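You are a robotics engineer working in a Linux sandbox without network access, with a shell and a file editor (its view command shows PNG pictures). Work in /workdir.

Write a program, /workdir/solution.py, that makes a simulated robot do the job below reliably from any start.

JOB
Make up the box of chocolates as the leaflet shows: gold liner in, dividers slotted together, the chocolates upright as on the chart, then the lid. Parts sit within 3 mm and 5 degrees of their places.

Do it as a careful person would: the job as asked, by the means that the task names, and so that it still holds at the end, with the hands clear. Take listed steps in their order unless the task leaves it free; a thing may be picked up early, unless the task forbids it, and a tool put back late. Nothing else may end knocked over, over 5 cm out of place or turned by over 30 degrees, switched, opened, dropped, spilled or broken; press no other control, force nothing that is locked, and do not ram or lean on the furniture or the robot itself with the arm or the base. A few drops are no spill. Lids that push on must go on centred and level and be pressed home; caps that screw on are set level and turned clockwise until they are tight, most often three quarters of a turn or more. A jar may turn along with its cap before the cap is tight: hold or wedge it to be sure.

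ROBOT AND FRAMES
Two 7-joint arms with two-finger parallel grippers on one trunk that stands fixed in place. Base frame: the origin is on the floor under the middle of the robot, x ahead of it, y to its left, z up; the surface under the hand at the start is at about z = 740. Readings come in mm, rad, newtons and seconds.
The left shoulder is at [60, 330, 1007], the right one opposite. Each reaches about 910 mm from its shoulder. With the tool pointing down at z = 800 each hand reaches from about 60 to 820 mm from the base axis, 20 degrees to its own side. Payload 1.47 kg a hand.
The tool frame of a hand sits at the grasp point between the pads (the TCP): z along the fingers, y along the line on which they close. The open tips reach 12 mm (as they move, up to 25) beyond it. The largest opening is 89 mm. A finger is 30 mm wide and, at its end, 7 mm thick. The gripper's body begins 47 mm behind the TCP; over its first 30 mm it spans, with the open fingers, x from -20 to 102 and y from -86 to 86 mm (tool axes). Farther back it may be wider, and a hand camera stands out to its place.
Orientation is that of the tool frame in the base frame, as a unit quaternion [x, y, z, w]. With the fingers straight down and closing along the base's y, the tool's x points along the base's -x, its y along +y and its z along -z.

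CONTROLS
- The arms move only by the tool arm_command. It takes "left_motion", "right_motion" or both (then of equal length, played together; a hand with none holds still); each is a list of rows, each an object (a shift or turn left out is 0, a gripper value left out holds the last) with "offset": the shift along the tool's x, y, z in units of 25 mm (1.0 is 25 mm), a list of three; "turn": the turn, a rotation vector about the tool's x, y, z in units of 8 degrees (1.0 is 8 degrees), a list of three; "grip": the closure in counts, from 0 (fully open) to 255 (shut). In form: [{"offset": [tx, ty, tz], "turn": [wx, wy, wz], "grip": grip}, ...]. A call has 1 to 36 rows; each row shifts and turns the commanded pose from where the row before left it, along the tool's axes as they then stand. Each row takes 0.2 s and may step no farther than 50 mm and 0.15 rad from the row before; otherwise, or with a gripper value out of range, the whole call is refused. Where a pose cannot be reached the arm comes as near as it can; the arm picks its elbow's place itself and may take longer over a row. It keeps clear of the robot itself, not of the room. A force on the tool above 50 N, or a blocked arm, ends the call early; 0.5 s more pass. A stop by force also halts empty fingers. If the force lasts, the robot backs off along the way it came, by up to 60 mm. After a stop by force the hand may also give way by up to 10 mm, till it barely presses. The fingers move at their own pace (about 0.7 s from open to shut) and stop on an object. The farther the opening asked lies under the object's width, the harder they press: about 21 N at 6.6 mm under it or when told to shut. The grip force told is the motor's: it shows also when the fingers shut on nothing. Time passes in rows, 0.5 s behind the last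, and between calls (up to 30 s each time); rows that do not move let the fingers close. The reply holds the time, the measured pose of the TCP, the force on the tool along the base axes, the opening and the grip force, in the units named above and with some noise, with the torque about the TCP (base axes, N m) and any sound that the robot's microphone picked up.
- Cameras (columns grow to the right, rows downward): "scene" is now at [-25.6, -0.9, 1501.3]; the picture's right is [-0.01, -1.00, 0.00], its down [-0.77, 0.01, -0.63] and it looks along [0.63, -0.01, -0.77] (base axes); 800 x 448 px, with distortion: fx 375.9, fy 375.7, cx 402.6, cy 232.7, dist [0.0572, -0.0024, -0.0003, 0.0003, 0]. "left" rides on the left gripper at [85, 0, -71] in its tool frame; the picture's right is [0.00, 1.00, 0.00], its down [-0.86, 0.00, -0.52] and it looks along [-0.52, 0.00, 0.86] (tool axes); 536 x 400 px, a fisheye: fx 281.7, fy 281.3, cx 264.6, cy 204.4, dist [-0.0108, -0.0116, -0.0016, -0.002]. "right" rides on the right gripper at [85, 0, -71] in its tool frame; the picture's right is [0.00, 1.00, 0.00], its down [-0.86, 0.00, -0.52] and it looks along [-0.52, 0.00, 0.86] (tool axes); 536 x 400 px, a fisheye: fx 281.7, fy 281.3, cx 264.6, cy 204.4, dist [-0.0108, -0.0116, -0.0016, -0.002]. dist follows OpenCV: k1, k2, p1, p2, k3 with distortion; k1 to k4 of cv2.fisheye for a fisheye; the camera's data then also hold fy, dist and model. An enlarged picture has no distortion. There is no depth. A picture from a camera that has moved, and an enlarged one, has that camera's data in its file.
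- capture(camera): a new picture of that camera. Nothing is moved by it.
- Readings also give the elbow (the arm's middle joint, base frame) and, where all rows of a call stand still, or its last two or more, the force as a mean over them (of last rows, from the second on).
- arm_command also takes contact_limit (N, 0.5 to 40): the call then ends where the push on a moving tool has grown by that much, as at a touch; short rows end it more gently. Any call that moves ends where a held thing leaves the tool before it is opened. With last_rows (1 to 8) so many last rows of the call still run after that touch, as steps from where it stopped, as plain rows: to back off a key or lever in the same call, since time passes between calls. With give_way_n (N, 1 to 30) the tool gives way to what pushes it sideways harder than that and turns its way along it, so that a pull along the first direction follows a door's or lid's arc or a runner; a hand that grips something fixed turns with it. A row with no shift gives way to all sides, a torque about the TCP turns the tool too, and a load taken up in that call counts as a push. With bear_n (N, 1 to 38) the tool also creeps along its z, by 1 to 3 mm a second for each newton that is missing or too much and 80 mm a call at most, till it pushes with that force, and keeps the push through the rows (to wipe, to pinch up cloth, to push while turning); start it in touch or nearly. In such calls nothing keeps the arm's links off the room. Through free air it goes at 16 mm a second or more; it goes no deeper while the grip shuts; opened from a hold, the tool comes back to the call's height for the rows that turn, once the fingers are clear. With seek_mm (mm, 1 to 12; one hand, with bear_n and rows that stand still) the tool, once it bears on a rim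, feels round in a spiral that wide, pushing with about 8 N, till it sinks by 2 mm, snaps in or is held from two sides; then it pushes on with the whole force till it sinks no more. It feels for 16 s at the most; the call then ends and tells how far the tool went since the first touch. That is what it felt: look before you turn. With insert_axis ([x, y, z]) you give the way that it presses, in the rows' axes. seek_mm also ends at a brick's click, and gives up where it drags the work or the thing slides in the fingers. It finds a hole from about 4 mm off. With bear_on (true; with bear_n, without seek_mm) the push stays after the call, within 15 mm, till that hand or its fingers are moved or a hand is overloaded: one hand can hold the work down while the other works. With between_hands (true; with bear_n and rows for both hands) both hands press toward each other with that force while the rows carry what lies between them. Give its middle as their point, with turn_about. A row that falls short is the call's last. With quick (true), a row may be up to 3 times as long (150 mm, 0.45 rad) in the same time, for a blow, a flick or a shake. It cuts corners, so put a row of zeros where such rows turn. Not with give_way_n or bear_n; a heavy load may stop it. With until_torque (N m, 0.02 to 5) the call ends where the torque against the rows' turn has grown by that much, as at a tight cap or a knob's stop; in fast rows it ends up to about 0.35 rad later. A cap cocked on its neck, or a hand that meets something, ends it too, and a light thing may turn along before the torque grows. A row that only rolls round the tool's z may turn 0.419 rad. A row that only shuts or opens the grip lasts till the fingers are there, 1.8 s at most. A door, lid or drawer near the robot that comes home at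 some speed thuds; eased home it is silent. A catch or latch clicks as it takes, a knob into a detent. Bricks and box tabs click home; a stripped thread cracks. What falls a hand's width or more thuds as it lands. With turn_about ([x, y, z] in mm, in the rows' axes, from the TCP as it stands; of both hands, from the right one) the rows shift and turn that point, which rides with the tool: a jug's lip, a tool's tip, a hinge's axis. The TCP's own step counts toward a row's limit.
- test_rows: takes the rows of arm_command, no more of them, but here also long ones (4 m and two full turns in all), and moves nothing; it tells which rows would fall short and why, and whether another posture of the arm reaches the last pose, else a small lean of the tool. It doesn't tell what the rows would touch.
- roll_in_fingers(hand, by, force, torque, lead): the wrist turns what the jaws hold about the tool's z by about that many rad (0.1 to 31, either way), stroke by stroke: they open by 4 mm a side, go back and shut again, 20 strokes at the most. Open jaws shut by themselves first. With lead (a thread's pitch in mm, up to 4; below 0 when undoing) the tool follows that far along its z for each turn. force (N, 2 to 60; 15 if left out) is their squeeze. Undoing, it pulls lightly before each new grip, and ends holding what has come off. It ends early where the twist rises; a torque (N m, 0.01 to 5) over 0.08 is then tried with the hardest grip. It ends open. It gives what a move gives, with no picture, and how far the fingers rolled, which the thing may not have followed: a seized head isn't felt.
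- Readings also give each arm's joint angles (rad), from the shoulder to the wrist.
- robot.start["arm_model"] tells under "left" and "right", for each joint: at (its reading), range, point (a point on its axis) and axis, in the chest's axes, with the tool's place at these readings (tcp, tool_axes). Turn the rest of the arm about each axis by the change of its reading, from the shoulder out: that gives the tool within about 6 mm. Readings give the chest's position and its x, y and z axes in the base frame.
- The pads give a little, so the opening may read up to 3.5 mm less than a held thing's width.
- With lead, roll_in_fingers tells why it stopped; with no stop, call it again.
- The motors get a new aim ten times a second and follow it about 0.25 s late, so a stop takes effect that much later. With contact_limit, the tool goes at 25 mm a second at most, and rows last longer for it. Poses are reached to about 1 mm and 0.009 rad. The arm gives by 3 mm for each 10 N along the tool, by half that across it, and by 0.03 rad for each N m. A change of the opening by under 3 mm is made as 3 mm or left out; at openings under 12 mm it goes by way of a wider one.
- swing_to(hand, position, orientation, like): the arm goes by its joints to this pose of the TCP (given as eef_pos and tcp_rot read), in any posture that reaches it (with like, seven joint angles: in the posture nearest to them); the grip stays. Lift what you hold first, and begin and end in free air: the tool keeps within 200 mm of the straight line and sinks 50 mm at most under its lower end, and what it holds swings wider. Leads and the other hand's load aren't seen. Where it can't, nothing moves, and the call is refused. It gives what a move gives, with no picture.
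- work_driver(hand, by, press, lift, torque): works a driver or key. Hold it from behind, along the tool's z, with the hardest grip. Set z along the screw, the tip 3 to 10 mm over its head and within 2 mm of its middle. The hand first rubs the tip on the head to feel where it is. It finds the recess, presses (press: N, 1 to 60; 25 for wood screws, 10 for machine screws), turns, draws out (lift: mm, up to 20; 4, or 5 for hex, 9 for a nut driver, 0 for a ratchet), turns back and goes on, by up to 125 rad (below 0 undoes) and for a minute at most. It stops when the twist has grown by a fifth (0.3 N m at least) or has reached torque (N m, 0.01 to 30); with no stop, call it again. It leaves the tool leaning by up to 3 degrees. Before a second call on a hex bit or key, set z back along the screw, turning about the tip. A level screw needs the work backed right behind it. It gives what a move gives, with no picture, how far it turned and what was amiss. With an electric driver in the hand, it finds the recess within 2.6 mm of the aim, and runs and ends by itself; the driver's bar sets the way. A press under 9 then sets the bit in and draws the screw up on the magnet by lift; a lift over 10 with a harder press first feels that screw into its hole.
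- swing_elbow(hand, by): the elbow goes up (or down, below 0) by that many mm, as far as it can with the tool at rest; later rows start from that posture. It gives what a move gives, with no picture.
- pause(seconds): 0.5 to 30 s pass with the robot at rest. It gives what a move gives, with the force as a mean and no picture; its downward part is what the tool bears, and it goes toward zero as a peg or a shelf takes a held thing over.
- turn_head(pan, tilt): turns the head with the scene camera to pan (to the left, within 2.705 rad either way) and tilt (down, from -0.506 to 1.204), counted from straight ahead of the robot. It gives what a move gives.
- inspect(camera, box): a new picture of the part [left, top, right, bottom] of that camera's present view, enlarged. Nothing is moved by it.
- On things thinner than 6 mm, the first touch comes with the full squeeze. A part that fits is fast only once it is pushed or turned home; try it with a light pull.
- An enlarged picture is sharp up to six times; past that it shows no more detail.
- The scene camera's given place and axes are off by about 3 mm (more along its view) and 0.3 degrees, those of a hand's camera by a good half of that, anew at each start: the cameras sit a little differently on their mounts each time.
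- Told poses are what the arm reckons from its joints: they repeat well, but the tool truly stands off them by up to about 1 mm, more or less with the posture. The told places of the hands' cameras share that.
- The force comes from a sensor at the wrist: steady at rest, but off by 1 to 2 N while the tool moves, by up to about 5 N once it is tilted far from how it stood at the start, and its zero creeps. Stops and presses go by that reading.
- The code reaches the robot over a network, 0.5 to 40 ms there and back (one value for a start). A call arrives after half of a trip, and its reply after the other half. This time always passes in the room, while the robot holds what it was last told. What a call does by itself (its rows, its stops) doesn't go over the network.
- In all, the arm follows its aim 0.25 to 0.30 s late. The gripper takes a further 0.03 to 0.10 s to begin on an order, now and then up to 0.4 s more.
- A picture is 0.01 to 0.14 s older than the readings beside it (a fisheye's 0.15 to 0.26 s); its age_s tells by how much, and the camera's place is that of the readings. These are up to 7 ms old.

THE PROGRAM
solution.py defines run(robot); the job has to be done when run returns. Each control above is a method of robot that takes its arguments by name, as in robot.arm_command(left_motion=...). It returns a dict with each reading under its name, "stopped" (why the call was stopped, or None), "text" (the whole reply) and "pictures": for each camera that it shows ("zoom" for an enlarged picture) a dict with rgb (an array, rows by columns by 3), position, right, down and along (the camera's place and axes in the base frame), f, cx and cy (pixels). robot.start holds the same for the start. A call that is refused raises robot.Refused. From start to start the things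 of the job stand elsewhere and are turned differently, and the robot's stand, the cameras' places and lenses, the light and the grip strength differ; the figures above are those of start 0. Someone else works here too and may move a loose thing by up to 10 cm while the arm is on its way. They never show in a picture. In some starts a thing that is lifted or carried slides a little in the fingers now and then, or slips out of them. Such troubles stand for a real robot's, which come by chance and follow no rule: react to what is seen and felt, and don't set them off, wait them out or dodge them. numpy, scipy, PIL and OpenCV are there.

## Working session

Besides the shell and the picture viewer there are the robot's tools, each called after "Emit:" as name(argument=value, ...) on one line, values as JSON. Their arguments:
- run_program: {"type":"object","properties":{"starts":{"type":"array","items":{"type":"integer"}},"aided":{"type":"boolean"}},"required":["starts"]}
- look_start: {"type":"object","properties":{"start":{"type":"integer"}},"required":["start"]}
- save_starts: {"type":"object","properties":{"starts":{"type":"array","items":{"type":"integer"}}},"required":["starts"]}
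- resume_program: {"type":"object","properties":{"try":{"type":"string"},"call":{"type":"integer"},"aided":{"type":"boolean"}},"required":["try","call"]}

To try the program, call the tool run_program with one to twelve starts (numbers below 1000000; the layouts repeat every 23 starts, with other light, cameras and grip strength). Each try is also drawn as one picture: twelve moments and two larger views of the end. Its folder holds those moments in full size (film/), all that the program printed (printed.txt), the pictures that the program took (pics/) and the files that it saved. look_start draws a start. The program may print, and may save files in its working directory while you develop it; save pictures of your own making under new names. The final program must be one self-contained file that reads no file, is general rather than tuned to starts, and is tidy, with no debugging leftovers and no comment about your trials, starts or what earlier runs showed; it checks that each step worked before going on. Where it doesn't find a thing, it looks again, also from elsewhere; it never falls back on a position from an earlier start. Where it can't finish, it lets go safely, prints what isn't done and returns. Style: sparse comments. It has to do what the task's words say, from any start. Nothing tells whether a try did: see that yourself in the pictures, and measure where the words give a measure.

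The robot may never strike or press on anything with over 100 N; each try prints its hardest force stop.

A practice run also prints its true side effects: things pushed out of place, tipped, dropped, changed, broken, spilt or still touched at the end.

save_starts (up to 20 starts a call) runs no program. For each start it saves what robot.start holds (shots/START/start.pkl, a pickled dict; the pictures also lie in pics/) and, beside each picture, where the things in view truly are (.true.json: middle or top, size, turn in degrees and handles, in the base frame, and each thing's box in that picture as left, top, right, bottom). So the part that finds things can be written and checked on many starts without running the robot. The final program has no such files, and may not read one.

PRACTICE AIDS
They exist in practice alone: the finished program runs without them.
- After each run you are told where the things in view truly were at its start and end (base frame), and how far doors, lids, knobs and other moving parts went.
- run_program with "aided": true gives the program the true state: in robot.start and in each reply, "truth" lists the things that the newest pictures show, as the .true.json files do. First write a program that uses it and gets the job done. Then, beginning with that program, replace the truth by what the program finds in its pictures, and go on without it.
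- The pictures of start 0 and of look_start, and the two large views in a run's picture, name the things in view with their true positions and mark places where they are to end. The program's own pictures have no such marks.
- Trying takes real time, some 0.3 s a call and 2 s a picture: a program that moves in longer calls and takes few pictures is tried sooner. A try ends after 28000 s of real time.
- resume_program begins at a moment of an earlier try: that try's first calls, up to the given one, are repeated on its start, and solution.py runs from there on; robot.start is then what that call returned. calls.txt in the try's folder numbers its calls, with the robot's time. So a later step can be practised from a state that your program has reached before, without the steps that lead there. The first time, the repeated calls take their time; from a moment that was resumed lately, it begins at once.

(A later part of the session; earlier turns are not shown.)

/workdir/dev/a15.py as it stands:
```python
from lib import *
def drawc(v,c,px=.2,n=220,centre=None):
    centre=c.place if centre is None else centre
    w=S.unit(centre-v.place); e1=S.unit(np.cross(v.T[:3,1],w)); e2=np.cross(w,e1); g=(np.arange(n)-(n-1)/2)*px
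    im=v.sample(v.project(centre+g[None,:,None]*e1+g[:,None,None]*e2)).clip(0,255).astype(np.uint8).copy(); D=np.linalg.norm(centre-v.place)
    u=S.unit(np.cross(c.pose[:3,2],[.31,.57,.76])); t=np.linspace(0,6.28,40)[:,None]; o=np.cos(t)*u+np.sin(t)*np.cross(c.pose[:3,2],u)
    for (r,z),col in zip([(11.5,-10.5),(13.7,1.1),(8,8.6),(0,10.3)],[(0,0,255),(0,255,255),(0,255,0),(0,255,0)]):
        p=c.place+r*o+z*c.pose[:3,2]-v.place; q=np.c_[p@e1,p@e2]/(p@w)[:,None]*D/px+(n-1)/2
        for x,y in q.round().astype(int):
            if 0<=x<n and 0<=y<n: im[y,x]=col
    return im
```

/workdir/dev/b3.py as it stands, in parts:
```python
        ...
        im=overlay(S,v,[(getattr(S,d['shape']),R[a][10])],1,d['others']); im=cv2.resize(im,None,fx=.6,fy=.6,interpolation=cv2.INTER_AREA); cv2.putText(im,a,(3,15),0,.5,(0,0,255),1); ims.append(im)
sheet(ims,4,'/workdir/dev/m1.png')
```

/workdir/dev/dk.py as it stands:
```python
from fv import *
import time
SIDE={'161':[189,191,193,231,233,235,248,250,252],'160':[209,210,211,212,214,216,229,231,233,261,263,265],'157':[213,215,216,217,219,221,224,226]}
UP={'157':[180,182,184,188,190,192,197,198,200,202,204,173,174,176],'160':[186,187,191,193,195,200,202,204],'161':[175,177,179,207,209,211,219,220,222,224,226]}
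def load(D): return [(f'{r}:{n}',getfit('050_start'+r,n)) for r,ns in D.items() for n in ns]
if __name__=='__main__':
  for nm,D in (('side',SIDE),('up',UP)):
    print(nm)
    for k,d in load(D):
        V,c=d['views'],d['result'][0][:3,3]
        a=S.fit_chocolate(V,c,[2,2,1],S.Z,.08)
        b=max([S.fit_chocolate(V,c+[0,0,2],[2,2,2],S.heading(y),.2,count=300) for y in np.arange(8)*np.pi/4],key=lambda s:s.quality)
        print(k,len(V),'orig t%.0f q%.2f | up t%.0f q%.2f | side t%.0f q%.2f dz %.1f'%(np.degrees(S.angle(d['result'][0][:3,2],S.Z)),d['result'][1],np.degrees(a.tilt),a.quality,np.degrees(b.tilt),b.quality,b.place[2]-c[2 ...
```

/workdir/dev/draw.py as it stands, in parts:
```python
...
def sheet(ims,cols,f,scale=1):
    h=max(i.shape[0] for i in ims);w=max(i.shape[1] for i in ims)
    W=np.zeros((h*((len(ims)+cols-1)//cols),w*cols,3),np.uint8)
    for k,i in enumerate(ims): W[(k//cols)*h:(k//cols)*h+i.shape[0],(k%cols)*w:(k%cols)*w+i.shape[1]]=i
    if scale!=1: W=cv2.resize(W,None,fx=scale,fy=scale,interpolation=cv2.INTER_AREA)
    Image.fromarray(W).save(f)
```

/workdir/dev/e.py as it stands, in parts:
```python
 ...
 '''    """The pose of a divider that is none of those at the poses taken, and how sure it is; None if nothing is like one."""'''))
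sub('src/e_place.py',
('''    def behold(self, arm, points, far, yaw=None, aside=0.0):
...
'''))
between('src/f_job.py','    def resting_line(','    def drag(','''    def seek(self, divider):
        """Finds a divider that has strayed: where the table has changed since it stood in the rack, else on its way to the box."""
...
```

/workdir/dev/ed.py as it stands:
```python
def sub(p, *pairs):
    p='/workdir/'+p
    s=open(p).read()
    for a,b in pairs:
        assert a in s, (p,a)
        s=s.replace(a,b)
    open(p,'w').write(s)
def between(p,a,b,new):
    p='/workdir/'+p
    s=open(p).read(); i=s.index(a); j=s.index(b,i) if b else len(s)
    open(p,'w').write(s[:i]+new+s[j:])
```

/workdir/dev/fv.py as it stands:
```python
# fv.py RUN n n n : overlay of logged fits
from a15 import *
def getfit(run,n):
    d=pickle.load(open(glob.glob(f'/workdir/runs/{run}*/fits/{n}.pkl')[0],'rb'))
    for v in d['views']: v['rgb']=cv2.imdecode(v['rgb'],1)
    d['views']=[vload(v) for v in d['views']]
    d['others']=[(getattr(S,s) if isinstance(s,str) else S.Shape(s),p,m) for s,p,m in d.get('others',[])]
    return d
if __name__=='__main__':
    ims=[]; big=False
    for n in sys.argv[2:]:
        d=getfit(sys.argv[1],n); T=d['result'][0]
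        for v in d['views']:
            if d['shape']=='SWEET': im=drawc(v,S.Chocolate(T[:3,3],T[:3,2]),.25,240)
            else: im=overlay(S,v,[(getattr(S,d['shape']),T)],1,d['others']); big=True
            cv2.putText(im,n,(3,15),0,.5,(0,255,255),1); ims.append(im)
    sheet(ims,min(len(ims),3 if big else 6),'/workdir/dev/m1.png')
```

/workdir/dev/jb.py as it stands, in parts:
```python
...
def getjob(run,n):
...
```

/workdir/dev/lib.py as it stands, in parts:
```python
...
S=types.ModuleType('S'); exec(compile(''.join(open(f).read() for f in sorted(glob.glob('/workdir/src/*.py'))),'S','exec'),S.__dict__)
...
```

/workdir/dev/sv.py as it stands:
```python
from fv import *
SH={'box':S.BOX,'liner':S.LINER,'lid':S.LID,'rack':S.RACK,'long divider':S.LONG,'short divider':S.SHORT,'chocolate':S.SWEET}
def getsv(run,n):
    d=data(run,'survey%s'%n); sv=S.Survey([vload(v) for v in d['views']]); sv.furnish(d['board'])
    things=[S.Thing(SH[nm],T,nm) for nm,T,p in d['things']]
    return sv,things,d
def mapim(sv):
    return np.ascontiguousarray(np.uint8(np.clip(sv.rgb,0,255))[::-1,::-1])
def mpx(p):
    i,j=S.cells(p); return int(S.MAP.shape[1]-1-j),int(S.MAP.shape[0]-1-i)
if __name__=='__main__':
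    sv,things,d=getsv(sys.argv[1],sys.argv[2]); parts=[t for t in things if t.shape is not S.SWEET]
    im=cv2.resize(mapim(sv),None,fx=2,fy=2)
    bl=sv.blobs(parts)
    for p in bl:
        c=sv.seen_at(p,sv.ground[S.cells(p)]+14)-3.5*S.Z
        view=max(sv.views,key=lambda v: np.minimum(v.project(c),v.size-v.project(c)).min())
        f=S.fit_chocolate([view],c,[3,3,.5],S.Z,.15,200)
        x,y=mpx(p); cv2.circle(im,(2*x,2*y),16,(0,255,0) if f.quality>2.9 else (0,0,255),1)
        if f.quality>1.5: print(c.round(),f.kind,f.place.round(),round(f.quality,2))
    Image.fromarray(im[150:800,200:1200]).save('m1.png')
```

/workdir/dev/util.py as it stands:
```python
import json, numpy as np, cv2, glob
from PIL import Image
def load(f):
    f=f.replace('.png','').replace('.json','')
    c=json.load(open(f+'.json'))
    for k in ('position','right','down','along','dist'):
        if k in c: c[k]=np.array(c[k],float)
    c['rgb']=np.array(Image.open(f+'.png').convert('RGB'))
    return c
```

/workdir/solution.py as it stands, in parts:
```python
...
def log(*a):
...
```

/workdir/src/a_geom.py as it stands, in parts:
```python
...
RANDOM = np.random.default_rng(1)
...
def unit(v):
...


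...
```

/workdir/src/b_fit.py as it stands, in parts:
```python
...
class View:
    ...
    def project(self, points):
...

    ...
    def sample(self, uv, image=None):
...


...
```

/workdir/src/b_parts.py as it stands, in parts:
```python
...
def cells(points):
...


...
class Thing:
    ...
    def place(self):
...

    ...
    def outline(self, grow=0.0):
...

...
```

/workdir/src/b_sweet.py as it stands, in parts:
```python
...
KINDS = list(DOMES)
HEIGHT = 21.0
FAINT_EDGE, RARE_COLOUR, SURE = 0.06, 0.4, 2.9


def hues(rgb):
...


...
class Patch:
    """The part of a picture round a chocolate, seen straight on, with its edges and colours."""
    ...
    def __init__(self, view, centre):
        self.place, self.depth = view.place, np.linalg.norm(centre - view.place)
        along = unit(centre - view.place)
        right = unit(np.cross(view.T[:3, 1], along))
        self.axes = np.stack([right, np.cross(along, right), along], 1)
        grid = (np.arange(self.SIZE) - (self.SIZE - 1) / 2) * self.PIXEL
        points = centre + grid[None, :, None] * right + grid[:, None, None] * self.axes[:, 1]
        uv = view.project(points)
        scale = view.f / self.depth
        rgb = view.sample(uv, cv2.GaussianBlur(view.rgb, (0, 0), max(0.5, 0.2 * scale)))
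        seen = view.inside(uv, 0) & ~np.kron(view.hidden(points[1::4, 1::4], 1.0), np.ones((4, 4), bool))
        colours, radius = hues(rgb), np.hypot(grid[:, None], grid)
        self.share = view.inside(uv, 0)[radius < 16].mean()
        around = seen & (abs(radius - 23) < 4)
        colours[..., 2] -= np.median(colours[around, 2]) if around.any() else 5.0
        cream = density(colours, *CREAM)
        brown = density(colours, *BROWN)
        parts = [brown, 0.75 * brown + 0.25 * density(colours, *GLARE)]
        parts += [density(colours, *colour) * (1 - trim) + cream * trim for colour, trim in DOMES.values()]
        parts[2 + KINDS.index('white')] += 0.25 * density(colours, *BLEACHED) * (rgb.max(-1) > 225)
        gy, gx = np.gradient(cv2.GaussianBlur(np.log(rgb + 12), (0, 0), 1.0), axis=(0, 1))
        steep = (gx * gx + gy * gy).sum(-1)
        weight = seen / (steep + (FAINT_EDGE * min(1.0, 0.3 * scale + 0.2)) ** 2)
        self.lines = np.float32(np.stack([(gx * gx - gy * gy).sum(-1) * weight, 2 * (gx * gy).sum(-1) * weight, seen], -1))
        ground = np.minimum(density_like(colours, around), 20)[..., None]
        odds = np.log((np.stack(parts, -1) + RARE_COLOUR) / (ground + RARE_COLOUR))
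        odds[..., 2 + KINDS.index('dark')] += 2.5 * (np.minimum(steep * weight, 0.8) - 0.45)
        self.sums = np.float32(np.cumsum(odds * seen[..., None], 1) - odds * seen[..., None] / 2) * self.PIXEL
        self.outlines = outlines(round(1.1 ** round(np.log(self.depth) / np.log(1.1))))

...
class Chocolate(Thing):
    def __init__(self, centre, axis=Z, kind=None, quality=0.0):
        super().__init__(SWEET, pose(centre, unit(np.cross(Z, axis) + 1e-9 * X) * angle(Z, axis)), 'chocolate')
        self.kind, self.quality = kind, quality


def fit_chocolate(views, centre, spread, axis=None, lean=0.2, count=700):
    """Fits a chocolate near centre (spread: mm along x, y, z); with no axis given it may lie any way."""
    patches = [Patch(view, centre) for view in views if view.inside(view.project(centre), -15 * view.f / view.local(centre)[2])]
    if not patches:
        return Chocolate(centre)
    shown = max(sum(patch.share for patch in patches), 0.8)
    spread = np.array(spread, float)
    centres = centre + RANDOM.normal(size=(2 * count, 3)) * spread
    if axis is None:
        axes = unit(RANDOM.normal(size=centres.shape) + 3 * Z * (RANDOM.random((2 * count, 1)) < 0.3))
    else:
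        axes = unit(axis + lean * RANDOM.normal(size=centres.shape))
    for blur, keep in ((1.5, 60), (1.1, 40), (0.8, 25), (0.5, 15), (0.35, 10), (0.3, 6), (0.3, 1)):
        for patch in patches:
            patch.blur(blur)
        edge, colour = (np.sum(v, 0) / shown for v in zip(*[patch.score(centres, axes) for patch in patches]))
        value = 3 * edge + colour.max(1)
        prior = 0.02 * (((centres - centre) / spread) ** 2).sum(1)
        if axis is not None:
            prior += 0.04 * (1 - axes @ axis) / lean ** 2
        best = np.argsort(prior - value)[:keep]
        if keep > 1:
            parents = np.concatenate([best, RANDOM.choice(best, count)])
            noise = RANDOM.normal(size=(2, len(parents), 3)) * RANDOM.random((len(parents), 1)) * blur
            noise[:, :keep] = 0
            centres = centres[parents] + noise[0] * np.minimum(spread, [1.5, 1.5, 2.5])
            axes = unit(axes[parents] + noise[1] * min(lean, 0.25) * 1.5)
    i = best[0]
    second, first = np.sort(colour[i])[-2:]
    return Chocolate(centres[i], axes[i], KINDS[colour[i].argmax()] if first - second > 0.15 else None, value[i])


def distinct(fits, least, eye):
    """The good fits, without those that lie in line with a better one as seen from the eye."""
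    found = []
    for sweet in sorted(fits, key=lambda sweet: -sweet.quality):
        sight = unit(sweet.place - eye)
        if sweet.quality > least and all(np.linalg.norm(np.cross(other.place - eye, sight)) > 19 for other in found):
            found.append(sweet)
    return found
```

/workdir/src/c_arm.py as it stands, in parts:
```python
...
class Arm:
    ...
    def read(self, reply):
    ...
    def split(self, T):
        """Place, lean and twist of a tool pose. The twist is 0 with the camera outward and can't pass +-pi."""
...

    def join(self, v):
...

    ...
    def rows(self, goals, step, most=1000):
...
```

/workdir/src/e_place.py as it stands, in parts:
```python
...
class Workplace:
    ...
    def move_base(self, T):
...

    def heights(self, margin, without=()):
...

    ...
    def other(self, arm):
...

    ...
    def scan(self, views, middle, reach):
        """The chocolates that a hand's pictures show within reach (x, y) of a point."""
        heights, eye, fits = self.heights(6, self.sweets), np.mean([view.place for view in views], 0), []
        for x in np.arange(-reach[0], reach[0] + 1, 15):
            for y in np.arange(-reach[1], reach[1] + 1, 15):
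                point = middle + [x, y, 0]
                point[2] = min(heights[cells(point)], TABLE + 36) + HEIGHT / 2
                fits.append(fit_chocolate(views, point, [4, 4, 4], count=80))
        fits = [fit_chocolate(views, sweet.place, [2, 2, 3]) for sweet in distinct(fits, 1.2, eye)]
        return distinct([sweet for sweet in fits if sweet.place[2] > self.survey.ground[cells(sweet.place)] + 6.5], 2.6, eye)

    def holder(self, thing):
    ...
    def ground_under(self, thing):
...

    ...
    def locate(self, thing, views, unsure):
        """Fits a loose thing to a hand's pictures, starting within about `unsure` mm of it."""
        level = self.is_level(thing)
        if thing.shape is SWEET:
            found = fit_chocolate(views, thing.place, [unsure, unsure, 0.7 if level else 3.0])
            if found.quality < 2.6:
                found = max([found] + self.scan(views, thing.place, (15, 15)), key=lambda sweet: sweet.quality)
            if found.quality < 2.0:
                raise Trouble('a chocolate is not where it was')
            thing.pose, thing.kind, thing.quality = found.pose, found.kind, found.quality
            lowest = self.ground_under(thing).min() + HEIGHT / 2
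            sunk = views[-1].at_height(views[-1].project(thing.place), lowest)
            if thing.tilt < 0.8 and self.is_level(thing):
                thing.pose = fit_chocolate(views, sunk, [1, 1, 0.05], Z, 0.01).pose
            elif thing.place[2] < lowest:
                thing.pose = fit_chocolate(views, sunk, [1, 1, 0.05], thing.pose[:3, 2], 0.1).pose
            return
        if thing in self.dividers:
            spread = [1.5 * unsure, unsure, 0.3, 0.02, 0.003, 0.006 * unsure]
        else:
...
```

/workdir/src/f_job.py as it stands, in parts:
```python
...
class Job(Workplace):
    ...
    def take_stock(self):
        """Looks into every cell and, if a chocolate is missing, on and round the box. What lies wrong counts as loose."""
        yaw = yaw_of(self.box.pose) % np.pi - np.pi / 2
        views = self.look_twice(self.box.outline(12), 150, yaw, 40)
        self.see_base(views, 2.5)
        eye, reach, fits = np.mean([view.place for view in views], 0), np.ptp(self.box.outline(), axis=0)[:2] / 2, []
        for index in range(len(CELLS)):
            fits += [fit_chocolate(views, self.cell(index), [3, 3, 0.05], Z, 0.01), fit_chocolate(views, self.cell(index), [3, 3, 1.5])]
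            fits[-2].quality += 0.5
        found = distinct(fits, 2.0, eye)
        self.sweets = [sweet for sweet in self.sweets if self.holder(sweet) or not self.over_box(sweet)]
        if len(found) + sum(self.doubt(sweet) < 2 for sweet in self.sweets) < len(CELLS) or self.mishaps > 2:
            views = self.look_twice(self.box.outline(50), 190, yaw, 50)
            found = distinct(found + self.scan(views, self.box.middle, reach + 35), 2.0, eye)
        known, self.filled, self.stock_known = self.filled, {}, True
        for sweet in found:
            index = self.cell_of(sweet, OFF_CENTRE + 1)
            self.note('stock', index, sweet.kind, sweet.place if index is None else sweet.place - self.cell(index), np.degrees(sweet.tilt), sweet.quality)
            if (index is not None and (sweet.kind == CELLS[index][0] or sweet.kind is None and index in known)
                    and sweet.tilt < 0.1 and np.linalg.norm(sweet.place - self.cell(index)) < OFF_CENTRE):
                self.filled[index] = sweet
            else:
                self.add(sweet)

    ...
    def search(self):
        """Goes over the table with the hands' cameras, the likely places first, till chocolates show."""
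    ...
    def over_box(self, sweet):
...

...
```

```bash
cd /workdir/dev; cp ../src/b_sweet.py /tmp/b_sweet_old.py; python3 - <<'E'
from ed import *
sub('src/b_sweet.py',
("""        axes = unit(RANDOM.normal(size=centres.shape) + 3 * Z * (RANDOM.random((2 * count, 1)) < 0.3))
""","""        draw = RANDOM.random((2 * count, 1))
        axes = unit(RANDOM.normal(size=centres.shape) * (1 - Z * (draw > 0.6)) + 3 * Z * (draw < 0.25))
"""),
("""        if axis is not None:
            prior += 0.04 * (1 - axes @ axis) / lean ** 2
        best = np.argsort(prior - value)[:keep]
        if keep > 1:
""","""        if axis is None:
            prior += 1.2 * np.maximum(axes[:, 2], 0) ** 2 * (1 - axes[:, 2] ** 2)
        else:
            prior += 0.04 * (1 - axes @ axis) / lean ** 2
        order = np.argsort(prior - value)
        best = order[:keep]
        if keep > 1:
            # Blurred, one that lies looks much like one that stands, so both stay in the running.
            lying = axes[order, 2] < 0.3
            best = np.concatenate([order[lying][:keep // 2], order[~lying][:keep // 2]]) if axis is None else best
"""),
("            noise[:, :keep] = 0\n","            noise[:, :len(best)] = 0\n"))
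E
cat > dk2.py <<'E'
from dk import *
for nm,D in (('side',SIDE),('up',UP)):
    out=[]
    for k,d in load(D):
        r=[S.fit_chocolate(d['views'],d['T'],np.maximum(d['spread'],[0,0,1.5])) for _ in range(2)]
        out.append('%s:%s'%(k,'/'.join('%.0f'%np.degrees(s.tilt) for s in r)))
    print(nm,' '.join(out))
E
head -20 lib.py; time python3 dk2.py
```

```text
import sys; sys.path.insert(0,'/workdir/dev')
import glob,types,time,pickle,json,os
from util import *; from draw import *
S=types.ModuleType('S'); exec(compile(''.join(open(f).read() for f in sorted(glob.glob('/workdir/src/*.py'))),'S','exec'),S.__dict__)
np.set_printoptions(precision=2,suppress=True,linewidth=220)
def vload(d):
    v=S.View.__new__(S.View); v.__dict__.update(d); v.rgb=d['rgb'].astype(np.float32); v.size=np.array(v.rgb.shape[1::-1])
    v.screens=[(S.Shape(b),p) for b,p in d['screens']] if 'screens' in d else [] if d.get('tool') is None else [(S.gripper(d['opening']),d['tool'])]
    return v
def data(run,name='data'):
    return pickle.load(open(glob.glob(f'/workdir/runs/{run}*/{name}.pkl')[0],'rb'))
def show(T):
    return '%s %s' % (np.round(T[:3, 3], 2), np.round(np.degrees(S.rotvec(T)), 2))
def truth(layout):
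    seen={}
    for f in glob.glob(f'/workdir/shots/{layout%23}/pics/*.true.json'):
        for t in json.load(open(f))['things']: seen[(t['name'],tuple(t['centre']))]=t
    return [seen[k] for k in sorted(seen)]
RUNS=sorted(glob.glob('/workdir/runs/01[123]*/data.pkl'),key=lambda f:int(f.split('start')[1].split('/')[0])%23)
side 161:189:15/15 161:191:87/86 161:193:25/25 161:231:92/90 161:233:91/94 161:235:90/91 161:248:89/90 161:250:90/91 161:252:89/88 160:209:9/10 160:210:14/13 160:211:10/12 160:212:89/20 160:214:18/17 160:216:17/18 160:229:90/90 160:231:87/86 160:233:16/16 160:261:9/133 160:263:87/86 160:265:88/88 157:213:92/12 157:215:90/92 157:216:92/91 157:217:93/95 157:219:13/92 157:221:90/90 157:224:92/90 157:226:91/13
up 157:180:10/12 157:182:6/7 157:184:10/10 157:188:11/9 157:190:6/8 157:192:8/9 157:197:10/11 157:198:5/7 157:200:12/9 157:202:3/8 157:204:10/10 157:173:6/7 157:174:5/4 157:176:5/7 160:186:7/8 160:187:7/5 160:191:10/8 160:193:8/3 160:195:9/8 160:200:8/7 160:202:4/4 160:204:7/6 161:175:6/5 161:177:6/4 161:179:2/2 161:207:4/13 161:209:3/1 161:211:2/1 161:219:9/11 161:220:8/5 161:222:7/11 161:224:4/5 161:226:5/5
real	0m13.425s
user	0m12.458s
sys	0m0.727s
```

```bash
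cd /workdir/dev; cat > dk3.py <<'E'
from dk import *
ims=[]
for k,d in load({'161':[189,250,175,209],'160':[209,214,231,261,191,202],'157':[213,182]}):
    v=d['views'][0]; c=d['result'][0][:3,3]; P=S.Patch(v,c)
    grid=(np.arange(140)-69.5)*.4; pts=c+grid[None,:,None]*P.axes[:,0]+grid[:,None,None]*P.axes[:,1]
    scale=v.f/P.depth; rgb=v.sample(v.project(pts),cv2.GaussianBlur(v.rgb,(0,0),max(.5,.2*scale)))
    h=S.hues(rgb); th=cv2.morphologyEx(np.float32(np.log(rgb[...,1]+12)),cv2.MORPH_TOPHAT,np.ones((7,7)))
    s=np.clip(th/0.4-0.5,0,1)*np.clip((h[...,1]-0.08)/0.08,0,1)
    b=cv2.GaussianBlur(np.float32(s),(0,0),6)
    g=lambda a:np.repeat((np.clip(a,0,1)*255)[...,None],3,2)
    im=np.hstack([rgb.clip(0,255),g(s),g(b/0.3)]).astype(np.uint8).copy(); cv2.putText(im,k+' %.1f %.2f'%(scale,b.max()),(3,12),0,.45,(0,255,255),1); ims.append(im)
sheet(ims,3,'/workdir/dev/m1.png')
E
python3 dk3.py
```

```text
(no output)
```

View /workdir/dev/m1.png

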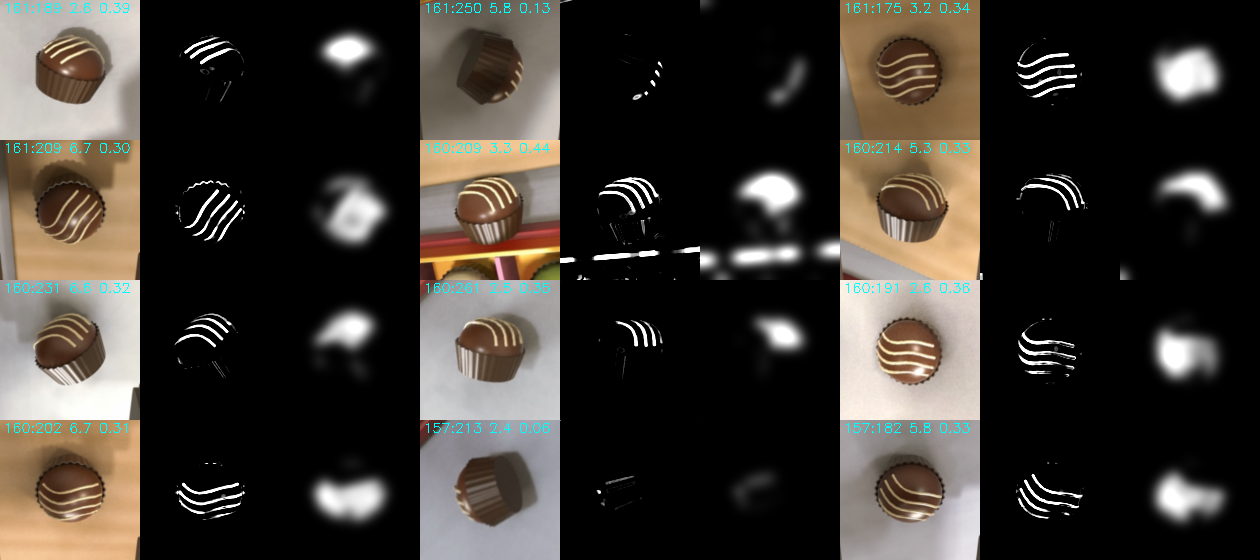

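```bash
cd /workdir/dev; python3 - <<'E'
from ed import *
sub('src/b_sweet.py',
("""        odds[..., 2 + KINDS.index('dark')] += 2.5 * (np.minimum(steep * weight, 0.8) - 0.45)
""","""        # Only its cream stripes tell a dark dome from the cup.
        ridges = cv2.morphologyEx(np.float32(np.log(rgb[..., 1] + 12)), cv2.MORPH_TOPHAT, np.ones((7, 7)))
        stripes = cv2.GaussianBlur(np.clip(ridges / 0.4 - 0.5, 0, 1) * np.clip(colours[..., 1] / 0.08 - 1, 0, 1), (0, 0), 5)
        sharp = np.clip(scale - 1.3, 0, 1)
        odds[..., 2 + KINDS.index('dark')] += (K[0] * sharp * (np.minimum(stripes / K[1], 1) - K[2])
                                               + (2.5 - K[3] * sharp) * (np.minimum(steep * weight, 0.8) - 0.45))
"""),("HEIGHT = 21.0\n","HEIGHT = 21.0\nK = [3, 0.12, 0.6, 2.5]\n"))
E
cat > dk2.py <<'E'
from dk import *
A,B=load(SIDE),load(UP)
for K in ([0,.12,.6,0],[3,.12,.6,2.5],[4,.12,.7,2.5],[4,.18,.55,2.5],[3,.12,.7,0],[5,.12,.7,2.5]):
    S.K=K; print(K)
    for nm,D in (('side',A),('up',B)):
        R=[[S.fit_chocolate(d['views'],d['T'],np.maximum(d['spread'],[1.5,1.5,1.5])), S.fit_chocolate(d['views'],d['result'][0][:3,3],[2,2,1],S.Z,.01)] for k,d in D]
        t=np.degrees([r[0].tilt for r in R]); m=np.array([r[0].quality-r[1].quality for r in R]); q=np.array([r[nm=='up'].quality for r in R])
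        print('  ',nm,'lying %d/%d'%((t>46).sum(),len(t)),'tilt',np.percentile(t,[0,10,50,90,100]).round(),'margin',np.percentile(m,[0,10,50,90,100]),'q',np.percentile(q,[0,50,100]),[k for (k,d),x in zip(D,t) if (x>46)!=(nm=='side')])
E
time python3 dk2.py
```

```text
[0, 0.12, 0.6, 0]
   side lying 23/29 tilt [ 9. 13. 90. 92. 97.] margin [-0.2   0.13  0.58  1.29  1.63] q [2.91 4.33 5.32] ['161:189', '160:209', '160:210', '160:211', '160:233', '160:261']
   up lying 0/33 tilt [ 1.  3.  7. 12. 14.] margin [-0.02 -0.    0.12  0.28  0.45] q [3.16 3.72 5.1 ] []
[3, 0.12, 0.6, 2.5]
   side lying 29/29 tilt [ 72.  87.  91. 135. 155.] margin [-0.12  0.56  1.32  2.13  2.59] q [2.57 4.23 5.16] []
   up lying 0/33 tilt [ 1.  3.  5.  9. 13.] margin [-0.11  0.    0.11  0.27  0.31] q [3.34 3.82 5.1 ] []
[4, 0.12, 0.7, 2.5]
   side lying 29/29 tilt [ 73.  88.  93. 150. 155.] margin [0.36 0.9  1.65 2.59 2.94] q [2.57 4.05 5.16] []
   up lying 0/33 tilt [ 1.  3.  5.  9. 14.] margin [-0.1   0.01  0.11  0.27  0.29] q [3.21 3.66 4.9 ] []
[4, 0.18, 0.55, 2.5]
   side lying 29/29 tilt [ 73.  86.  92. 130. 150.] margin [0.21 0.8  1.45 2.38 2.92] q [2.34 4.1  5.16] []
   up lying 0/33 tilt [ 1.  2.  5.  9. 13.] margin [-0.1   0.02  0.1   0.26  0.3 ] q [3.47 4.01 5.16] []
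[3, 0.12, 0.7, 0]
   side lying 27/29 tilt [ 14.  83.  91. 140. 155.] margin [0.23 0.5  1.39 2.36 2.93] q [2.54 4.34 5.16] ['160:209', '160:210']
   up lying 0/33 tilt [ 0.  2.  6.  9. 12.] margin [-0.08  0.01  0.1   0.28  0.34] q [3.47 3.99 5.2 ] []
[5, 0.12, 0.7, 2.5]
   side lying 29/29 tilt [ 89.  90. 115. 148. 157.] margin [0.59 0.9  1.8  2.71 2.94] q [2.51 4.02 5.16] []
   up lying 0/33 tilt [ 0.  2.  5. 11. 14.] margin [-0.14  0.    0.12  0.29  0.33] q [3.31 3.77 4.98] []
real	1m8.710s
user	1m4.481s
sys	0m4.045s
```

```bash
cd /workdir/dev; sed -i 's/^for K in .*/for K in ([3,.18,.45,2.5],[3,.15,.5,2.5],[3.5,.15,.5,2.5]):/' dk2.py; sed -i "s/'lying %d\/%d'%((t>46).sum(),len(t))/'lying %d\/%d, >110: %d'%((t>46).sum(),len(t),(t>110).sum())/" dk2.py; python3 dk2.py; grep -n "def find_chocolates" -A32 ../src/b_table.py; cat jb.py
```

```text
[3, 0.18, 0.45, 2.5]
   side lying 29/29, >110: 5 tilt [ 72.  84.  91. 136. 163.] margin [0.08 0.57 1.09 1.87 2.22] q [2.61 4.24 5.16] []
   up lying 0/33, >110: 0 tilt [ 1.  3.  6.  9. 13.] margin [-0.1  -0.    0.1   0.24  0.38] q [3.54 4.04 5.29] []
[3, 0.15, 0.5, 2.5]
   side lying 27/29, >110: 5 tilt [ 15.  74.  91. 130. 157.] margin [-0.16  0.56  1.18  1.95  2.35] q [2.56 4.31 5.19] ['161:189', '160:210']
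   up lying 0/33, >110: 0 tilt [ 1.  3.  5.  9. 12.] margin [-0.1   0.    0.09  0.25  0.33] q [3.5  3.99 5.26] []
[3.5, 0.15, 0.5, 2.5]
   side lying 29/29, >110: 6 tilt [ 73.  83.  92. 134. 157.] margin [0.18 0.62 1.24 2.12 2.55] q [2.6  4.2  5.27] []
   up lying 0/33, >110: 0 tilt [ 1.  2.  6. 12. 13.] margin [-0.05  0.01  0.09  0.27  0.34] q [3.61 4.13 5.34] []
180:    def find_chocolates(self, things, count):
181-        """All that surely are chocolates, and doubtful ones to make up the count."""
182-        fits = []
183-        for point in self.blobs(things):
184-            centre = self.seen_at(point, self.ground[cells(point)] + 14) - 3.5 * Z
185-            view = max(self.views, key=lambda v: np.minimum(v.project(centre), v.size - v.project(centre)).min())
186-            fits.append(fit_chocolate([view], centre, [3, 3, 0.5], Z, 0.15, 200))
187-        return [Chocolate(sweet.place, Z, sweet.kind, sweet.quality)
188-                for rank, sweet in enumerate(distinct(fits, 2.2, self.eye)) if rank < count or sweet.quality > SURE]
from sv import *
class R:
    start=pickle.load(open('/workdir/shots/0/start.pkl','rb'))
    class Refused(Exception): pass
def getjob(run,n):
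    sv,things,d=getsv(run,n); j=S.Job(R); j.survey,j.board=sv,d['board']
    div=iter(j.dividers); j.racked=[]
    for t,(nm,T,packed) in zip(things,d['things']):
        if nm in('box','liner','lid','rack'): o=getattr(j,nm); o.pose=T
        elif 'divider' in nm: o=next(x for x in j.dividers if x.name==nm and x.pose is None); o.pose=T
        else: o=S.Chocolate(T[:3,3],T[:3,2]); j.sweets.append(o)
        if packed: j.packed.append(o)
    j.fixed=sv.clutter(j.things)
    for a in j.arms: a.tool=a.home
    return j
```

```bash
cd /workdir/dev; python3 - <<'E'
from ed import *
sub('src/b_sweet.py',("K = [3, 0.12, 0.6, 2.5]\n",""),
("""        sharp = np.clip(scale - 1.3, 0, 1)
        odds[..., 2 + KINDS.index('dark')] += (K[0] * sharp * (np.minimum(stripes / K[1], 1) - K[2])
                                               + (2.5 - K[3] * sharp) * (np.minimum(steep * weight, 0.8) - 0.45))
""","""        sharp = np.clip(scale - 1.5, 0, 1)
        odds[..., 2 + KINDS.index('dark')] += (3.5 * sharp * (np.minimum(stripes / 0.16, 1) - 0.5)
                                               + 2.5 * (1 - sharp) * (np.minimum(steep * weight, 0.8) - 0.45))
"""))
E
cat > dk4.py <<'E'
from fv import *
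import re,random,collections
random.seed(1); rows=[]
for f in glob.glob('/workdir/runs/040_*/log.txt'):
    for l in open(f):
        m=re.search(r'fit #(\d+) (locate|pack_chocolate|see_load) (dark|white|gold foil|green tea|raspberry|strawberry|None) .* tilt (\d+) q (\S+)',l)
        if m: rows.append((f.split('/')[3],)+m.groups())
random.shuffle(rows); out=collections.defaultdict(list); odd=[]
for run,n,who,kind,t,q in [r for r in rows if r[3]=='dark'][:130]+[r for r in rows if r[3]!='dark'][:260]:
    d=getfit(run,n); s=S.fit_chocolate(d['views'],d['T'],d['spread'],d['axis'],d['lean'])
    out[kind,who].append((s.quality-float(q),s.quality,np.linalg.norm((s.place-d['result'][0][:3,3])[:2])))
    if str(s.kind)!=kind or abs(np.degrees(s.tilt)-int(t))>35: odd.append((run[4:],n,who,kind,t,q,s.kind,round(np.degrees(s.tilt)),round(s.quality,2)))
for k,v in sorted(out.items()):
    v=np.array(v); print(k,len(v),'dq',np.percentile(v[:,0],[0,50,100]),'min q %.1f'%v[:,1].min(),'move',np.percentile(v[:,2],[50,100]))
for o in odd: print(o)
E
time python3 dk4.py
```

```text
('None', 'see_load') 7 dq [-0.09 -0.01  0.  ] min q 3.0 move [0.02 0.13]
('dark', 'locate') 104 dq [-0.35  0.34  0.65] min q 3.5 move [0.15 2.19]
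('dark', 'pack_chocolate') 14 dq [-0.06  0.31  0.54] min q 3.8 move [0.06 1.19]
('dark', 'see_load') 12 dq [-0.34 -0.14  0.19] min q 2.6 move [0.02 0.12]
('gold foil', 'locate') 55 dq [-0.04  0.    0.02] min q 3.6 move [0.06 0.49]
('gold foil', 'pack_chocolate') 4 dq [-0.01  0.01  0.02] min q 3.2 move [0.05 0.12]
('gold foil', 'see_load') 7 dq [-0.04 -0.01 -0.  ] min q 2.5 move [0.04 0.06]
('green tea', 'locate') 39 dq [-0.14  0.    0.05] min q 3.8 move [0.11 0.9 ]
('green tea', 'pack_chocolate') 4 dq [-0.01  0.01  0.02] min q 4.4 move [0.02 0.07]
('green tea', 'see_load') 6 dq [-0.03 -0.    0.02] min q 3.1 move [0.04 0.07]
('raspberry', 'locate') 46 dq [-0.1  -0.01  0.06] min q 2.7 move [0.07 1.17]
('raspberry', 'pack_chocolate') 4 dq [-0.01 -0.    0.01] min q 3.1 move [0.05 0.08]
('strawberry', 'locate') 37 dq [-0.07 -0.    0.05] min q 3.1 move [0.09 0.41]
('strawberry', 'pack_chocolate') 1 dq [-0.01 -0.01 -0.01] min q 2.9 move [0.02 0.02]
('strawberry', 'see_load') 6 dq [-0.03 -0.01  0.  ] min q 2.3 move [0.03 0.07]
('white', 'locate') 39 dq [-0.03  0.01  0.06] min q -1.4 move [0.06 0.55]
('white', 'pack_chocolate') 5 dq [-0.02 -0.01  0.02] min q 4.8 move [0.02 0.19]
('start134', '113', 'see_load', 'dark', '1', '4.51', 'white', 1, np.float64(4.25))
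('start133', '106', 'see_load', 'dark', '1', '2.98', 'raspberry', 0, np.float64(2.69))
('start128', '148', 'see_load', 'dark', '1', '3.08', 'raspberry', 1, np.float64(2.91))
('start130', '139', 'see_load', 'dark', '0', '3.58', 'white', 0, np.float64(3.36))
('start134', '73', 'see_load', 'dark', '1', '2.98', 'raspberry', 0, np.float64(2.64))
('start130', '130', 'see_load', 'dark', '1', '4.33', 'white', 1, np.float64(4.05))
('start133', '127', 'see_load', 'None', '1', '3.7', 'white', 1, np.float64(3.61))
('start128', '104', 'see_load', 'None', '2', '3.03', 'raspberry', 2, np.float64(3.02))
('start133', '68', 'see_load', 'None', '1', '3.21', 'raspberry', 1, np.float64(3.19))
('start138', '188', 'see_load', 'None', '1', '4.17', 'white', 1, np.float64(4.16))
('start119', '78', 'see_load', 'None', '2', '3.03', 'raspberry', 2, np.float64(3.02))
('start124', '95', 'see_load', 'None', '1', '3.4', 'white', 1, np.float64(3.37))
('start130', '84', 'locate', 'raspberry', '43', '4.27', 'raspberry', 4, np.float64(4.17))
('start124', '104', 'see_load', 'None', '1', '4.12', 'white', 1, np.float64(4.12))
real	0m36.660s
user	0m34.385s
sys	0m2.088s
```

```bash
cd /workdir/dev; python3 - <<'E'
from ed import *
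sub('src/e_place.py',
("[unsure, unsure, 0.7 if level else 3.0])","[unsure, unsure, 1.5 if level else 3.0])"),
("            lowest = self.ground_under(thing).min() + HEIGHT / 2\n","            lowest = self.ground_under(thing).min() + HEIGHT / 2 + 2.8 * np.sin(thing.tilt) ** 2 * (thing.tilt > 0.8)\n"),
("""        return distinct([sweet for sweet in fits if sweet.place[2] > self.survey.ground[cells(sweet.place)] + 6.5], 2.6, eye)
""","""        rises = [sweet.place[2] - self.survey.ground[cells(sweet.place)] for sweet in fits]
        return distinct([sweet for sweet, rise in zip(fits, rises) if rise > (6.5 if sweet.quality > 2.6 else 30)], 2.0, eye)
"""))
sub('src/f_job.py',
("""            found = distinct(found + self.scan(views, self.box.middle, reach + 35), 2.0, eye)
""","""            found += [sweet for sweet in self.scan(views, self.box.middle, reach + 35)
                      if not any(sweet.echoes(other) for other in found)]
"""))
sub('src/b_sweet.py',
("""        self.kind, self.quality = kind, quality
""","""        self.kind, self.quality = kind, quality

    def echoes(self, other):
        \"\"\"Whether two fits are of the same chocolate.\"\"\"
        apart = self.place - other.place
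        return np.linalg.norm(apart) < 19 or (self.kind in (other.kind, None) and np.linalg.norm(apart[:2]) < 12)
"""))
E
cd ..; grep -n "scan #" runs/050_start1{53,54,55,56,57,58,59,60,61,62,63,64,52}/log.txt | cut -d/ -f2- | cut -c1-150 | awk 'NR%4==0' | head -24; cat dev/sv.py
```

```text
050_start153/log.txt:374: 1180    scan #193 109 s [('gold foil', [536.0, 126.0, 758.0], 3, 4.4), ('strawberry', [537.0, -127.0, 760.0], 13, 4.3), ('gr
050_start153/log.txt:488: 1504    scan #253 32 s [('dark', [614.0, -58.0, 775.0], 8, 3.2)]
050_start153/log.txt:537: 1705    scan #269 21 s [('green tea', [532.0, 19.0, 779.0], 18, 3.9), ('white', [530.0, -19.0, 778.0], 16, 2.7)]
050_start153/log.txt:541: 1801    scan #273 18 s []
050_start153/log.txt:545: 1908    scan #277 17 s []
050_start153/log.txt:551: 2010    scan #281 14 s []
050_start153/log.txt:555: 2109    scan #285 19 s []
050_start153/log.txt:561: 2204    scan #290 0 s []
050_start153/log.txt:617: 2417    scan #308 21 s [('green tea', [609.0, -25.0, 780.0], 17, 3.1), ('white', [533.0, -25.0, 778.0], 21, 3.0), ('raspberr
050_start153/log.txt:621: 2513    scan #312 18 s []
050_start153/log.txt:627: 2613    scan #316 18 s []
050_start153/log.txt:631: 2719    scan #320 18 s []
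050_start153/log.txt:635: 2816    scan #324 17 s []
050_start153/log.txt:639: 2914    scan #328 18 s []
050_start153/log.txt:697: 3105    scan #347 23 s [('white', [612.0, 22.0, 768.0], 12, 4.0), ('dark', [622.0, -60.0, 780.0], 30, 2.9)]
050_start153/log.txt:701: 3211    scan #351 18 s []
050_start153/log.txt:705: 3308    scan #355 18 s []
050_start153/log.txt:711: 3417    scan #359 19 s []
050_start153/log.txt:715: 3518    scan #363 17 s []
050_start153/log.txt:719: 3613    scan #367 18 s []
050_start153/log.txt:729: 3662    scan #376 1 s []
050_start153/log.txt:750: 3774    scan #382 20 s [('green tea', [531.0, 19.0, 777.0], 18, 3.9), ('white', [529.0, -21.0, 774.0], 18, 3.2), ('strawberr
050_start153/log.txt:754: 3866    scan #386 17 s []
050_start153/log.txt:760: 3967    scan #390 16 s []
from fv import *
SH={'box':S.BOX,'liner':S.LINER,'lid':S.LID,'rack':S.RACK,'long divider':S.LONG,'short divider':S.SHORT,'chocolate':S.SWEET}
def getsv(run,n):
    d=data(run,'survey%s'%n); sv=S.Survey([vload(v) for v in d['views']]); sv.furnish(d['board'])
    things=[S.Thing(SH[nm],T,nm) for nm,T,p in d['things']]
    return sv,things,d
def mapim(sv):
    return np.ascontiguousarray(np.uint8(np.clip(sv.rgb,0,255))[::-1,::-1])
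def mpx(p):
    i,j=S.cells(p); return int(S.MAP.shape[1]-1-j),int(S.MAP.shape[0]-1-i)
if __name__=='__main__':
    sv,things,d=getsv(sys.argv[1],sys.argv[2]); parts=[t for t in things if t.shape is not S.SWEET]
    im=cv2.resize(mapim(sv),None,fx=2,fy=2)
    bl=sv.blobs(parts)
    for p in bl:
        c=sv.seen_at(p,sv.ground[S.cells(p)]+14)-3.5*S.Z
        view=max(sv.views,key=lambda v: np.minimum(v.project(c),v.size-v.project(c)).min())
        f=S.fit_chocolate([view],c,[3,3,.5],S.Z,.15,200)
        x,y=mpx(p); cv2.circle(im,(2*x,2*y),16,(0,255,0) if f.quality>2.9 else (0,0,255),1)
        if f.quality>1.5: print(c.round(),f.kind,f.place.round(),round(f.quality,2))
    Image.fromarray(im[150:800,200:1200]).save('m1.png')grep: runs/050_start164/log.txt: No such file or directory
```

```bash
cd /workdir/dev; python3 - <<'E'
from ed import *
sub('src/f_job.py',
("""            found += [sweet for sweet in self.scan(views, self.box.middle, reach + 35)
                      if not any(sweet.echoes(other) for other in found)]
""","""            found += [sweet for sweet in self.scan(views, self.box.middle, reach + 35)
                      if all(sweet.seen_apart(other, views) > 13 for other in found)]
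"""),
("""        eye, reach, fits = np.mean([view.place for view in views], 0), np.ptp(self.box.outline(), axis=0)[:2] / 2, []
""","""        reach, fits = np.ptp(self.box.outline(), axis=0)[:2] / 2, []
"""),("found = distinct(fits, 2.0, eye)","found = distinct(fits, 2.0, views)"))
between('src/b_sweet.py',"    def echoes(self","def fit_chocolate(",'''    def seen_apart(self, other, views):
        """How far another chocolate lies from the line of sight to this one."""
        eye = np.mean([view.place for view in views], 0)
        return np.linalg.norm(np.cross(other.place - eye, unit(self.place - eye)))


''')
sub('src/b_sweet.py',("def distinct(fits, least, eye):","def distinct(fits, least, views):"),(" as seen from the eye.",'.'),
("""        sight = unit(sweet.place - eye)
        if sweet.quality > least and all(np.linalg.norm(np.cross(other.place - eye, sight)) > 19 for other in found):""",
"""        if sweet.quality > least and all(sweet.seen_apart(other, views) > 19 for other in found):"""))
sub('src/e_place.py',("heights, eye, fits = self.heights(6, self.sweets), np.mean([view.place for view in views], 0), []","heights, fits = self.heights(6, self.sweets), []"),("distinct(fits, 1.2, eye)","distinct(fits, 1.2, views)"),("else 30)], 2.0, eye)","else 30)], 2.0, views)"))
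sub('src/b_table.py',("distinct(fits, 2.2, self.eye)","distinct(fits, 2.2, self.views)"))
E
sed -n '/^class Chocolate/,/^def fit_choc/p' ../src/b_sweet.py; cat ed.py; grep -n "\.eye\b" ../src/*.py | grep -v np.eye
cat > ts.py <<'E'
from jb import *
import re
def one(run,n):
    L=open(glob.glob(f'/workdir/runs/{run}*/log.txt')[0]).read().split('\n')
    i=next(i for i,l in enumerate(L) if re.search(r'fit #%d take_stock'%n,l))
    sv=sum(' look_round ' in l for l in L[:i]); j=getjob(run,sv)
    j.packed=[j.liner]+j.dividers; j.sweets=[s for s in j.sweets if not j.over_box(s)]
    j.move_base(getfit(run,n-1)['result'][0]); V=[getfit(run,n)['views']]
    nxt=getfit(run,n+1); V.append(nxt['views'] if nxt['shape']=='SCAN' else V[0])
    j.look_twice=lambda *a: V.pop(0); j.see_base=lambda *a: None; j.sweets=[]; j.mishaps=3*(nxt['shape']=='SCAN')
    if not j.mishaps: j.scan=lambda *a: []
    j.note=lambda *a: None
    t=time.time(); j.take_stock()
    print(run,n,'filled',len(j.filled),'loose',[(s.kind,s.place.round().tolist(),round(np.degrees(s.tilt)),round(float(s.quality),1)) for s in j.sweets],'%.0fs'%(time.time()-t),flush=True)
    tr=[l for l in L[:i] if 'TRUE' in l][-1:]; print('     ',tr[0][8:150] if tr else '')
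for a in sys.argv[1:]:
    r,n=a.split(':'); one('050_start'+r,int(n))
E
cd ..; for s in 153 152 156 158 160 162; do echo -n "$s: "; grep -A1 "take_stock rasp\|take_stock [a-zN]" runs/050_start$s/log.txt | grep -B1 "scan #" | grep -o "fit #[0-9]*" | tr -d 'fit #' | tr '\n' ' ' | cut -c1-100; echo; done
```

```text
class Chocolate(Thing):
    def __init__(self, centre, axis=Z, kind=None, quality=0.0):
        super().__init__(SWEET, pose(centre, unit(np.cross(Z, axis) + 1e-9 * X) * angle(Z, axis)), 'chocolate')
        self.kind, self.quality = kind, quality

    def seen_apart(self, other, views):
        """How far another chocolate lies from the line of sight to this one."""
        eye = np.mean([view.place for view in views], 0)
        return np.linalg.norm(np.cross(other.place - eye, unit(self.place - eye)))


def fit_chocolate(views, centre, spread, axis=None, lean=0.2, count=700):
def sub(p, *pairs):
    p='/workdir/'+p
    s=open(p).read()
    for a,b in pairs:
        assert a in s, (p,a)
        s=s.replace(a,b)
    open(p,'w').write(s)
def between(p,a,b,new):
    p='/workdir/'+p
    s=open(p).read(); i=s.index(a); j=s.index(b,i) if b else len(s)
    open(p,'w').write(s[:i]+new+s[j:])
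../src/b_table.py:48:        self.views, self.eye = views, views[0].place
../src/b_table.py:65:        return self.eye + (point - self.eye) * (z - self.eye[2]) / (point[2] - self.eye[2])
../src/b_table.py:74:            outline = self.eye + (outline - self.eye) * (MAP[0, 0, 2] - self.eye[2]) / (outline[:, 2:] - self.eye[2])
../src/b_table.py:166:        cup = smooth(dark, 3)[cells(MAP + 17 * unit((self.eye - MAP) * [1, 1, 0]))]
153: 179 188 192 223 252 256 292 296 332 336 378 405 432 436 448 475 502 506 542 546 573 606 633 660 664 

152: 94 

156: 145 190 202 208 247 252 

158: 205 

160: 172 207 258 276 

162: 116 
```

```bash
cd /workdir/dev; export OMP_NUM_THREADS=1 OPENBLAS_NUM_THREADS=1; (python3 ts.py 153:252 153:292 153:332 153:378 153:188 156:145 156:202 156:247 > /tmp/a.txt 2>&1 &  python3 ts.py 161:303 161:258 161:297 160:172 160:207 160:258 158:205 162:116 152:94 > /tmp/b.txt 2>&1; wait); cat /tmp/a.txt /tmp/b.txt | cut -c1-260
```

```text
050_start153 252 filled 10 loose [] 27s
      TRUE ('gold foil', [567, 63, 764], 101.0, 0) ('gold foil', [548, 51, 782], -110.0, 0)
050_start153 292 filled 10 loose [('gold foil', [548.0, 51.0, 781.0], 6, 2.4)] 27s
      TRUE ('gold foil', [567, 63, 764], 101.0, 0) ('gold foil', [548, 51, 782], -110.0, 0)
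050_start153 332 filled 10 loose [('gold foil', [548.0, 51.0, 781.0], 6, 2.6)] 27s
      TRUE ('gold foil', [548, 51, 782], -111.0, 0) ('gold foil', [568, 63, 764], 101.0, 0)
050_start153 378 filled 10 loose [('gold foil', [547.0, 51.0, 779.0], 5, 2.3)] 27s
      TRUE ('gold foil', [568, 64, 764], 101.0, 0) ('gold foil', [548, 51, 782], -111.0, 0)
050_start153 188 filled 8 loose [('gold foil', [536.0, 125.0, 758.0], 6, 4.2)] 27s
      TRUE ('dark choc', [517, 169, 758], 106.0, 0) ('dark choc', [597, 444, 758], 78.0, 0)
050_start156 145 filled 4 loose [('green tea', [514.0, 11.0, 755.0], 90, 4.7)] 27s
      TRUE ('green tea', [513, 12, 753], -87.0, 90)
050_start156 202 filled 8 loose [('green tea', [514.0, 12.0, 754.0], 88, 4.8), ('strawberry', [424.0, -4.0, 776.0], 7, 4.3)] 26s
      TRUE ('strawberr', [435, -58, 756], -85.0, 0) ('strawberr', [423, -4, 776], 173.0, 11)
050_start156 247 filled 11 loose [('green tea', [514.0, 12.0, 754.0], 87, 4.8)] 27s
      TRUE ('strawberr', [433, -99, 756], -125.0, 0) ('strawberr', [435, -58, 756], -85.0, 0)
050_start161 303 filled 12 loose [] 3s
      TRUE ('dark choc', [395, 61, 758], -142.0, 130) ('dark choc', [477, -63, 756], -75.0, 0)
050_start161 258 filled 11 loose [('dark', [391.0, 63.0, 759.0], 88, 3.1)] 3s
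      TRUE ('dark choc', [477, -63, 756], -75.0, 0) ('dark choc', [390, 62, 759], 151.0, 90)
050_start161 297 filled 11 loose [('dark', [399.0, 58.0, 758.0], 25, 3.2)] 3s
      TRUE ('dark choc', [477, -63, 756], -75.0, 0) ('dark choc', [400, 56, 758], -180.0, 130)
050_start160 172 filled 9 loose [('white', [332.0, -80.0, 754.0], 87, 4.2)] 27s
      TRUE ('white cho', [477, -26, 756], -62.0, 0)
050_start160 207 filled 11 loose [('dark', [513.0, -43.0, 754.0], 3, 3.8)] 28s
      TRUE ('dark choc', [393, 17, 756], 28.0, 0) ('dark choc', [514, -43, 754], -107.0, 72)
050_start160 258 filled 11 loose [('dark', [476.0, -174.0, 756.0], 11, 4.1)] 28s
      TRUE ('dark choc', [476, -109, 759], -69.0, 90) ('dark choc', [392, 17, 756], 28.0, 0)
050_start158 205 filled 11 loose [('dark', [463.0, -62.0, 753.0], 1, 3.4)] 28s
      TRUE ('dark choc', [337, -9, 756], -140.0, 0) ('dark choc', [462, -62, 752], 123.0, 3)
050_start162 116 filled 4 loose [('raspberry', [423.0, -48.0, 774.0], 4, 3.7)] 27s
      TRUE ('raspberry', [476, 64, 756], 59.0, 0)
050_start152 94 filled 3 loose [('raspberry', [513.0, -37.0, 755.0], 21, 4.0)] 26s
      TRUE ('raspberry', [474, 8, 756], -157.0, 0)
```

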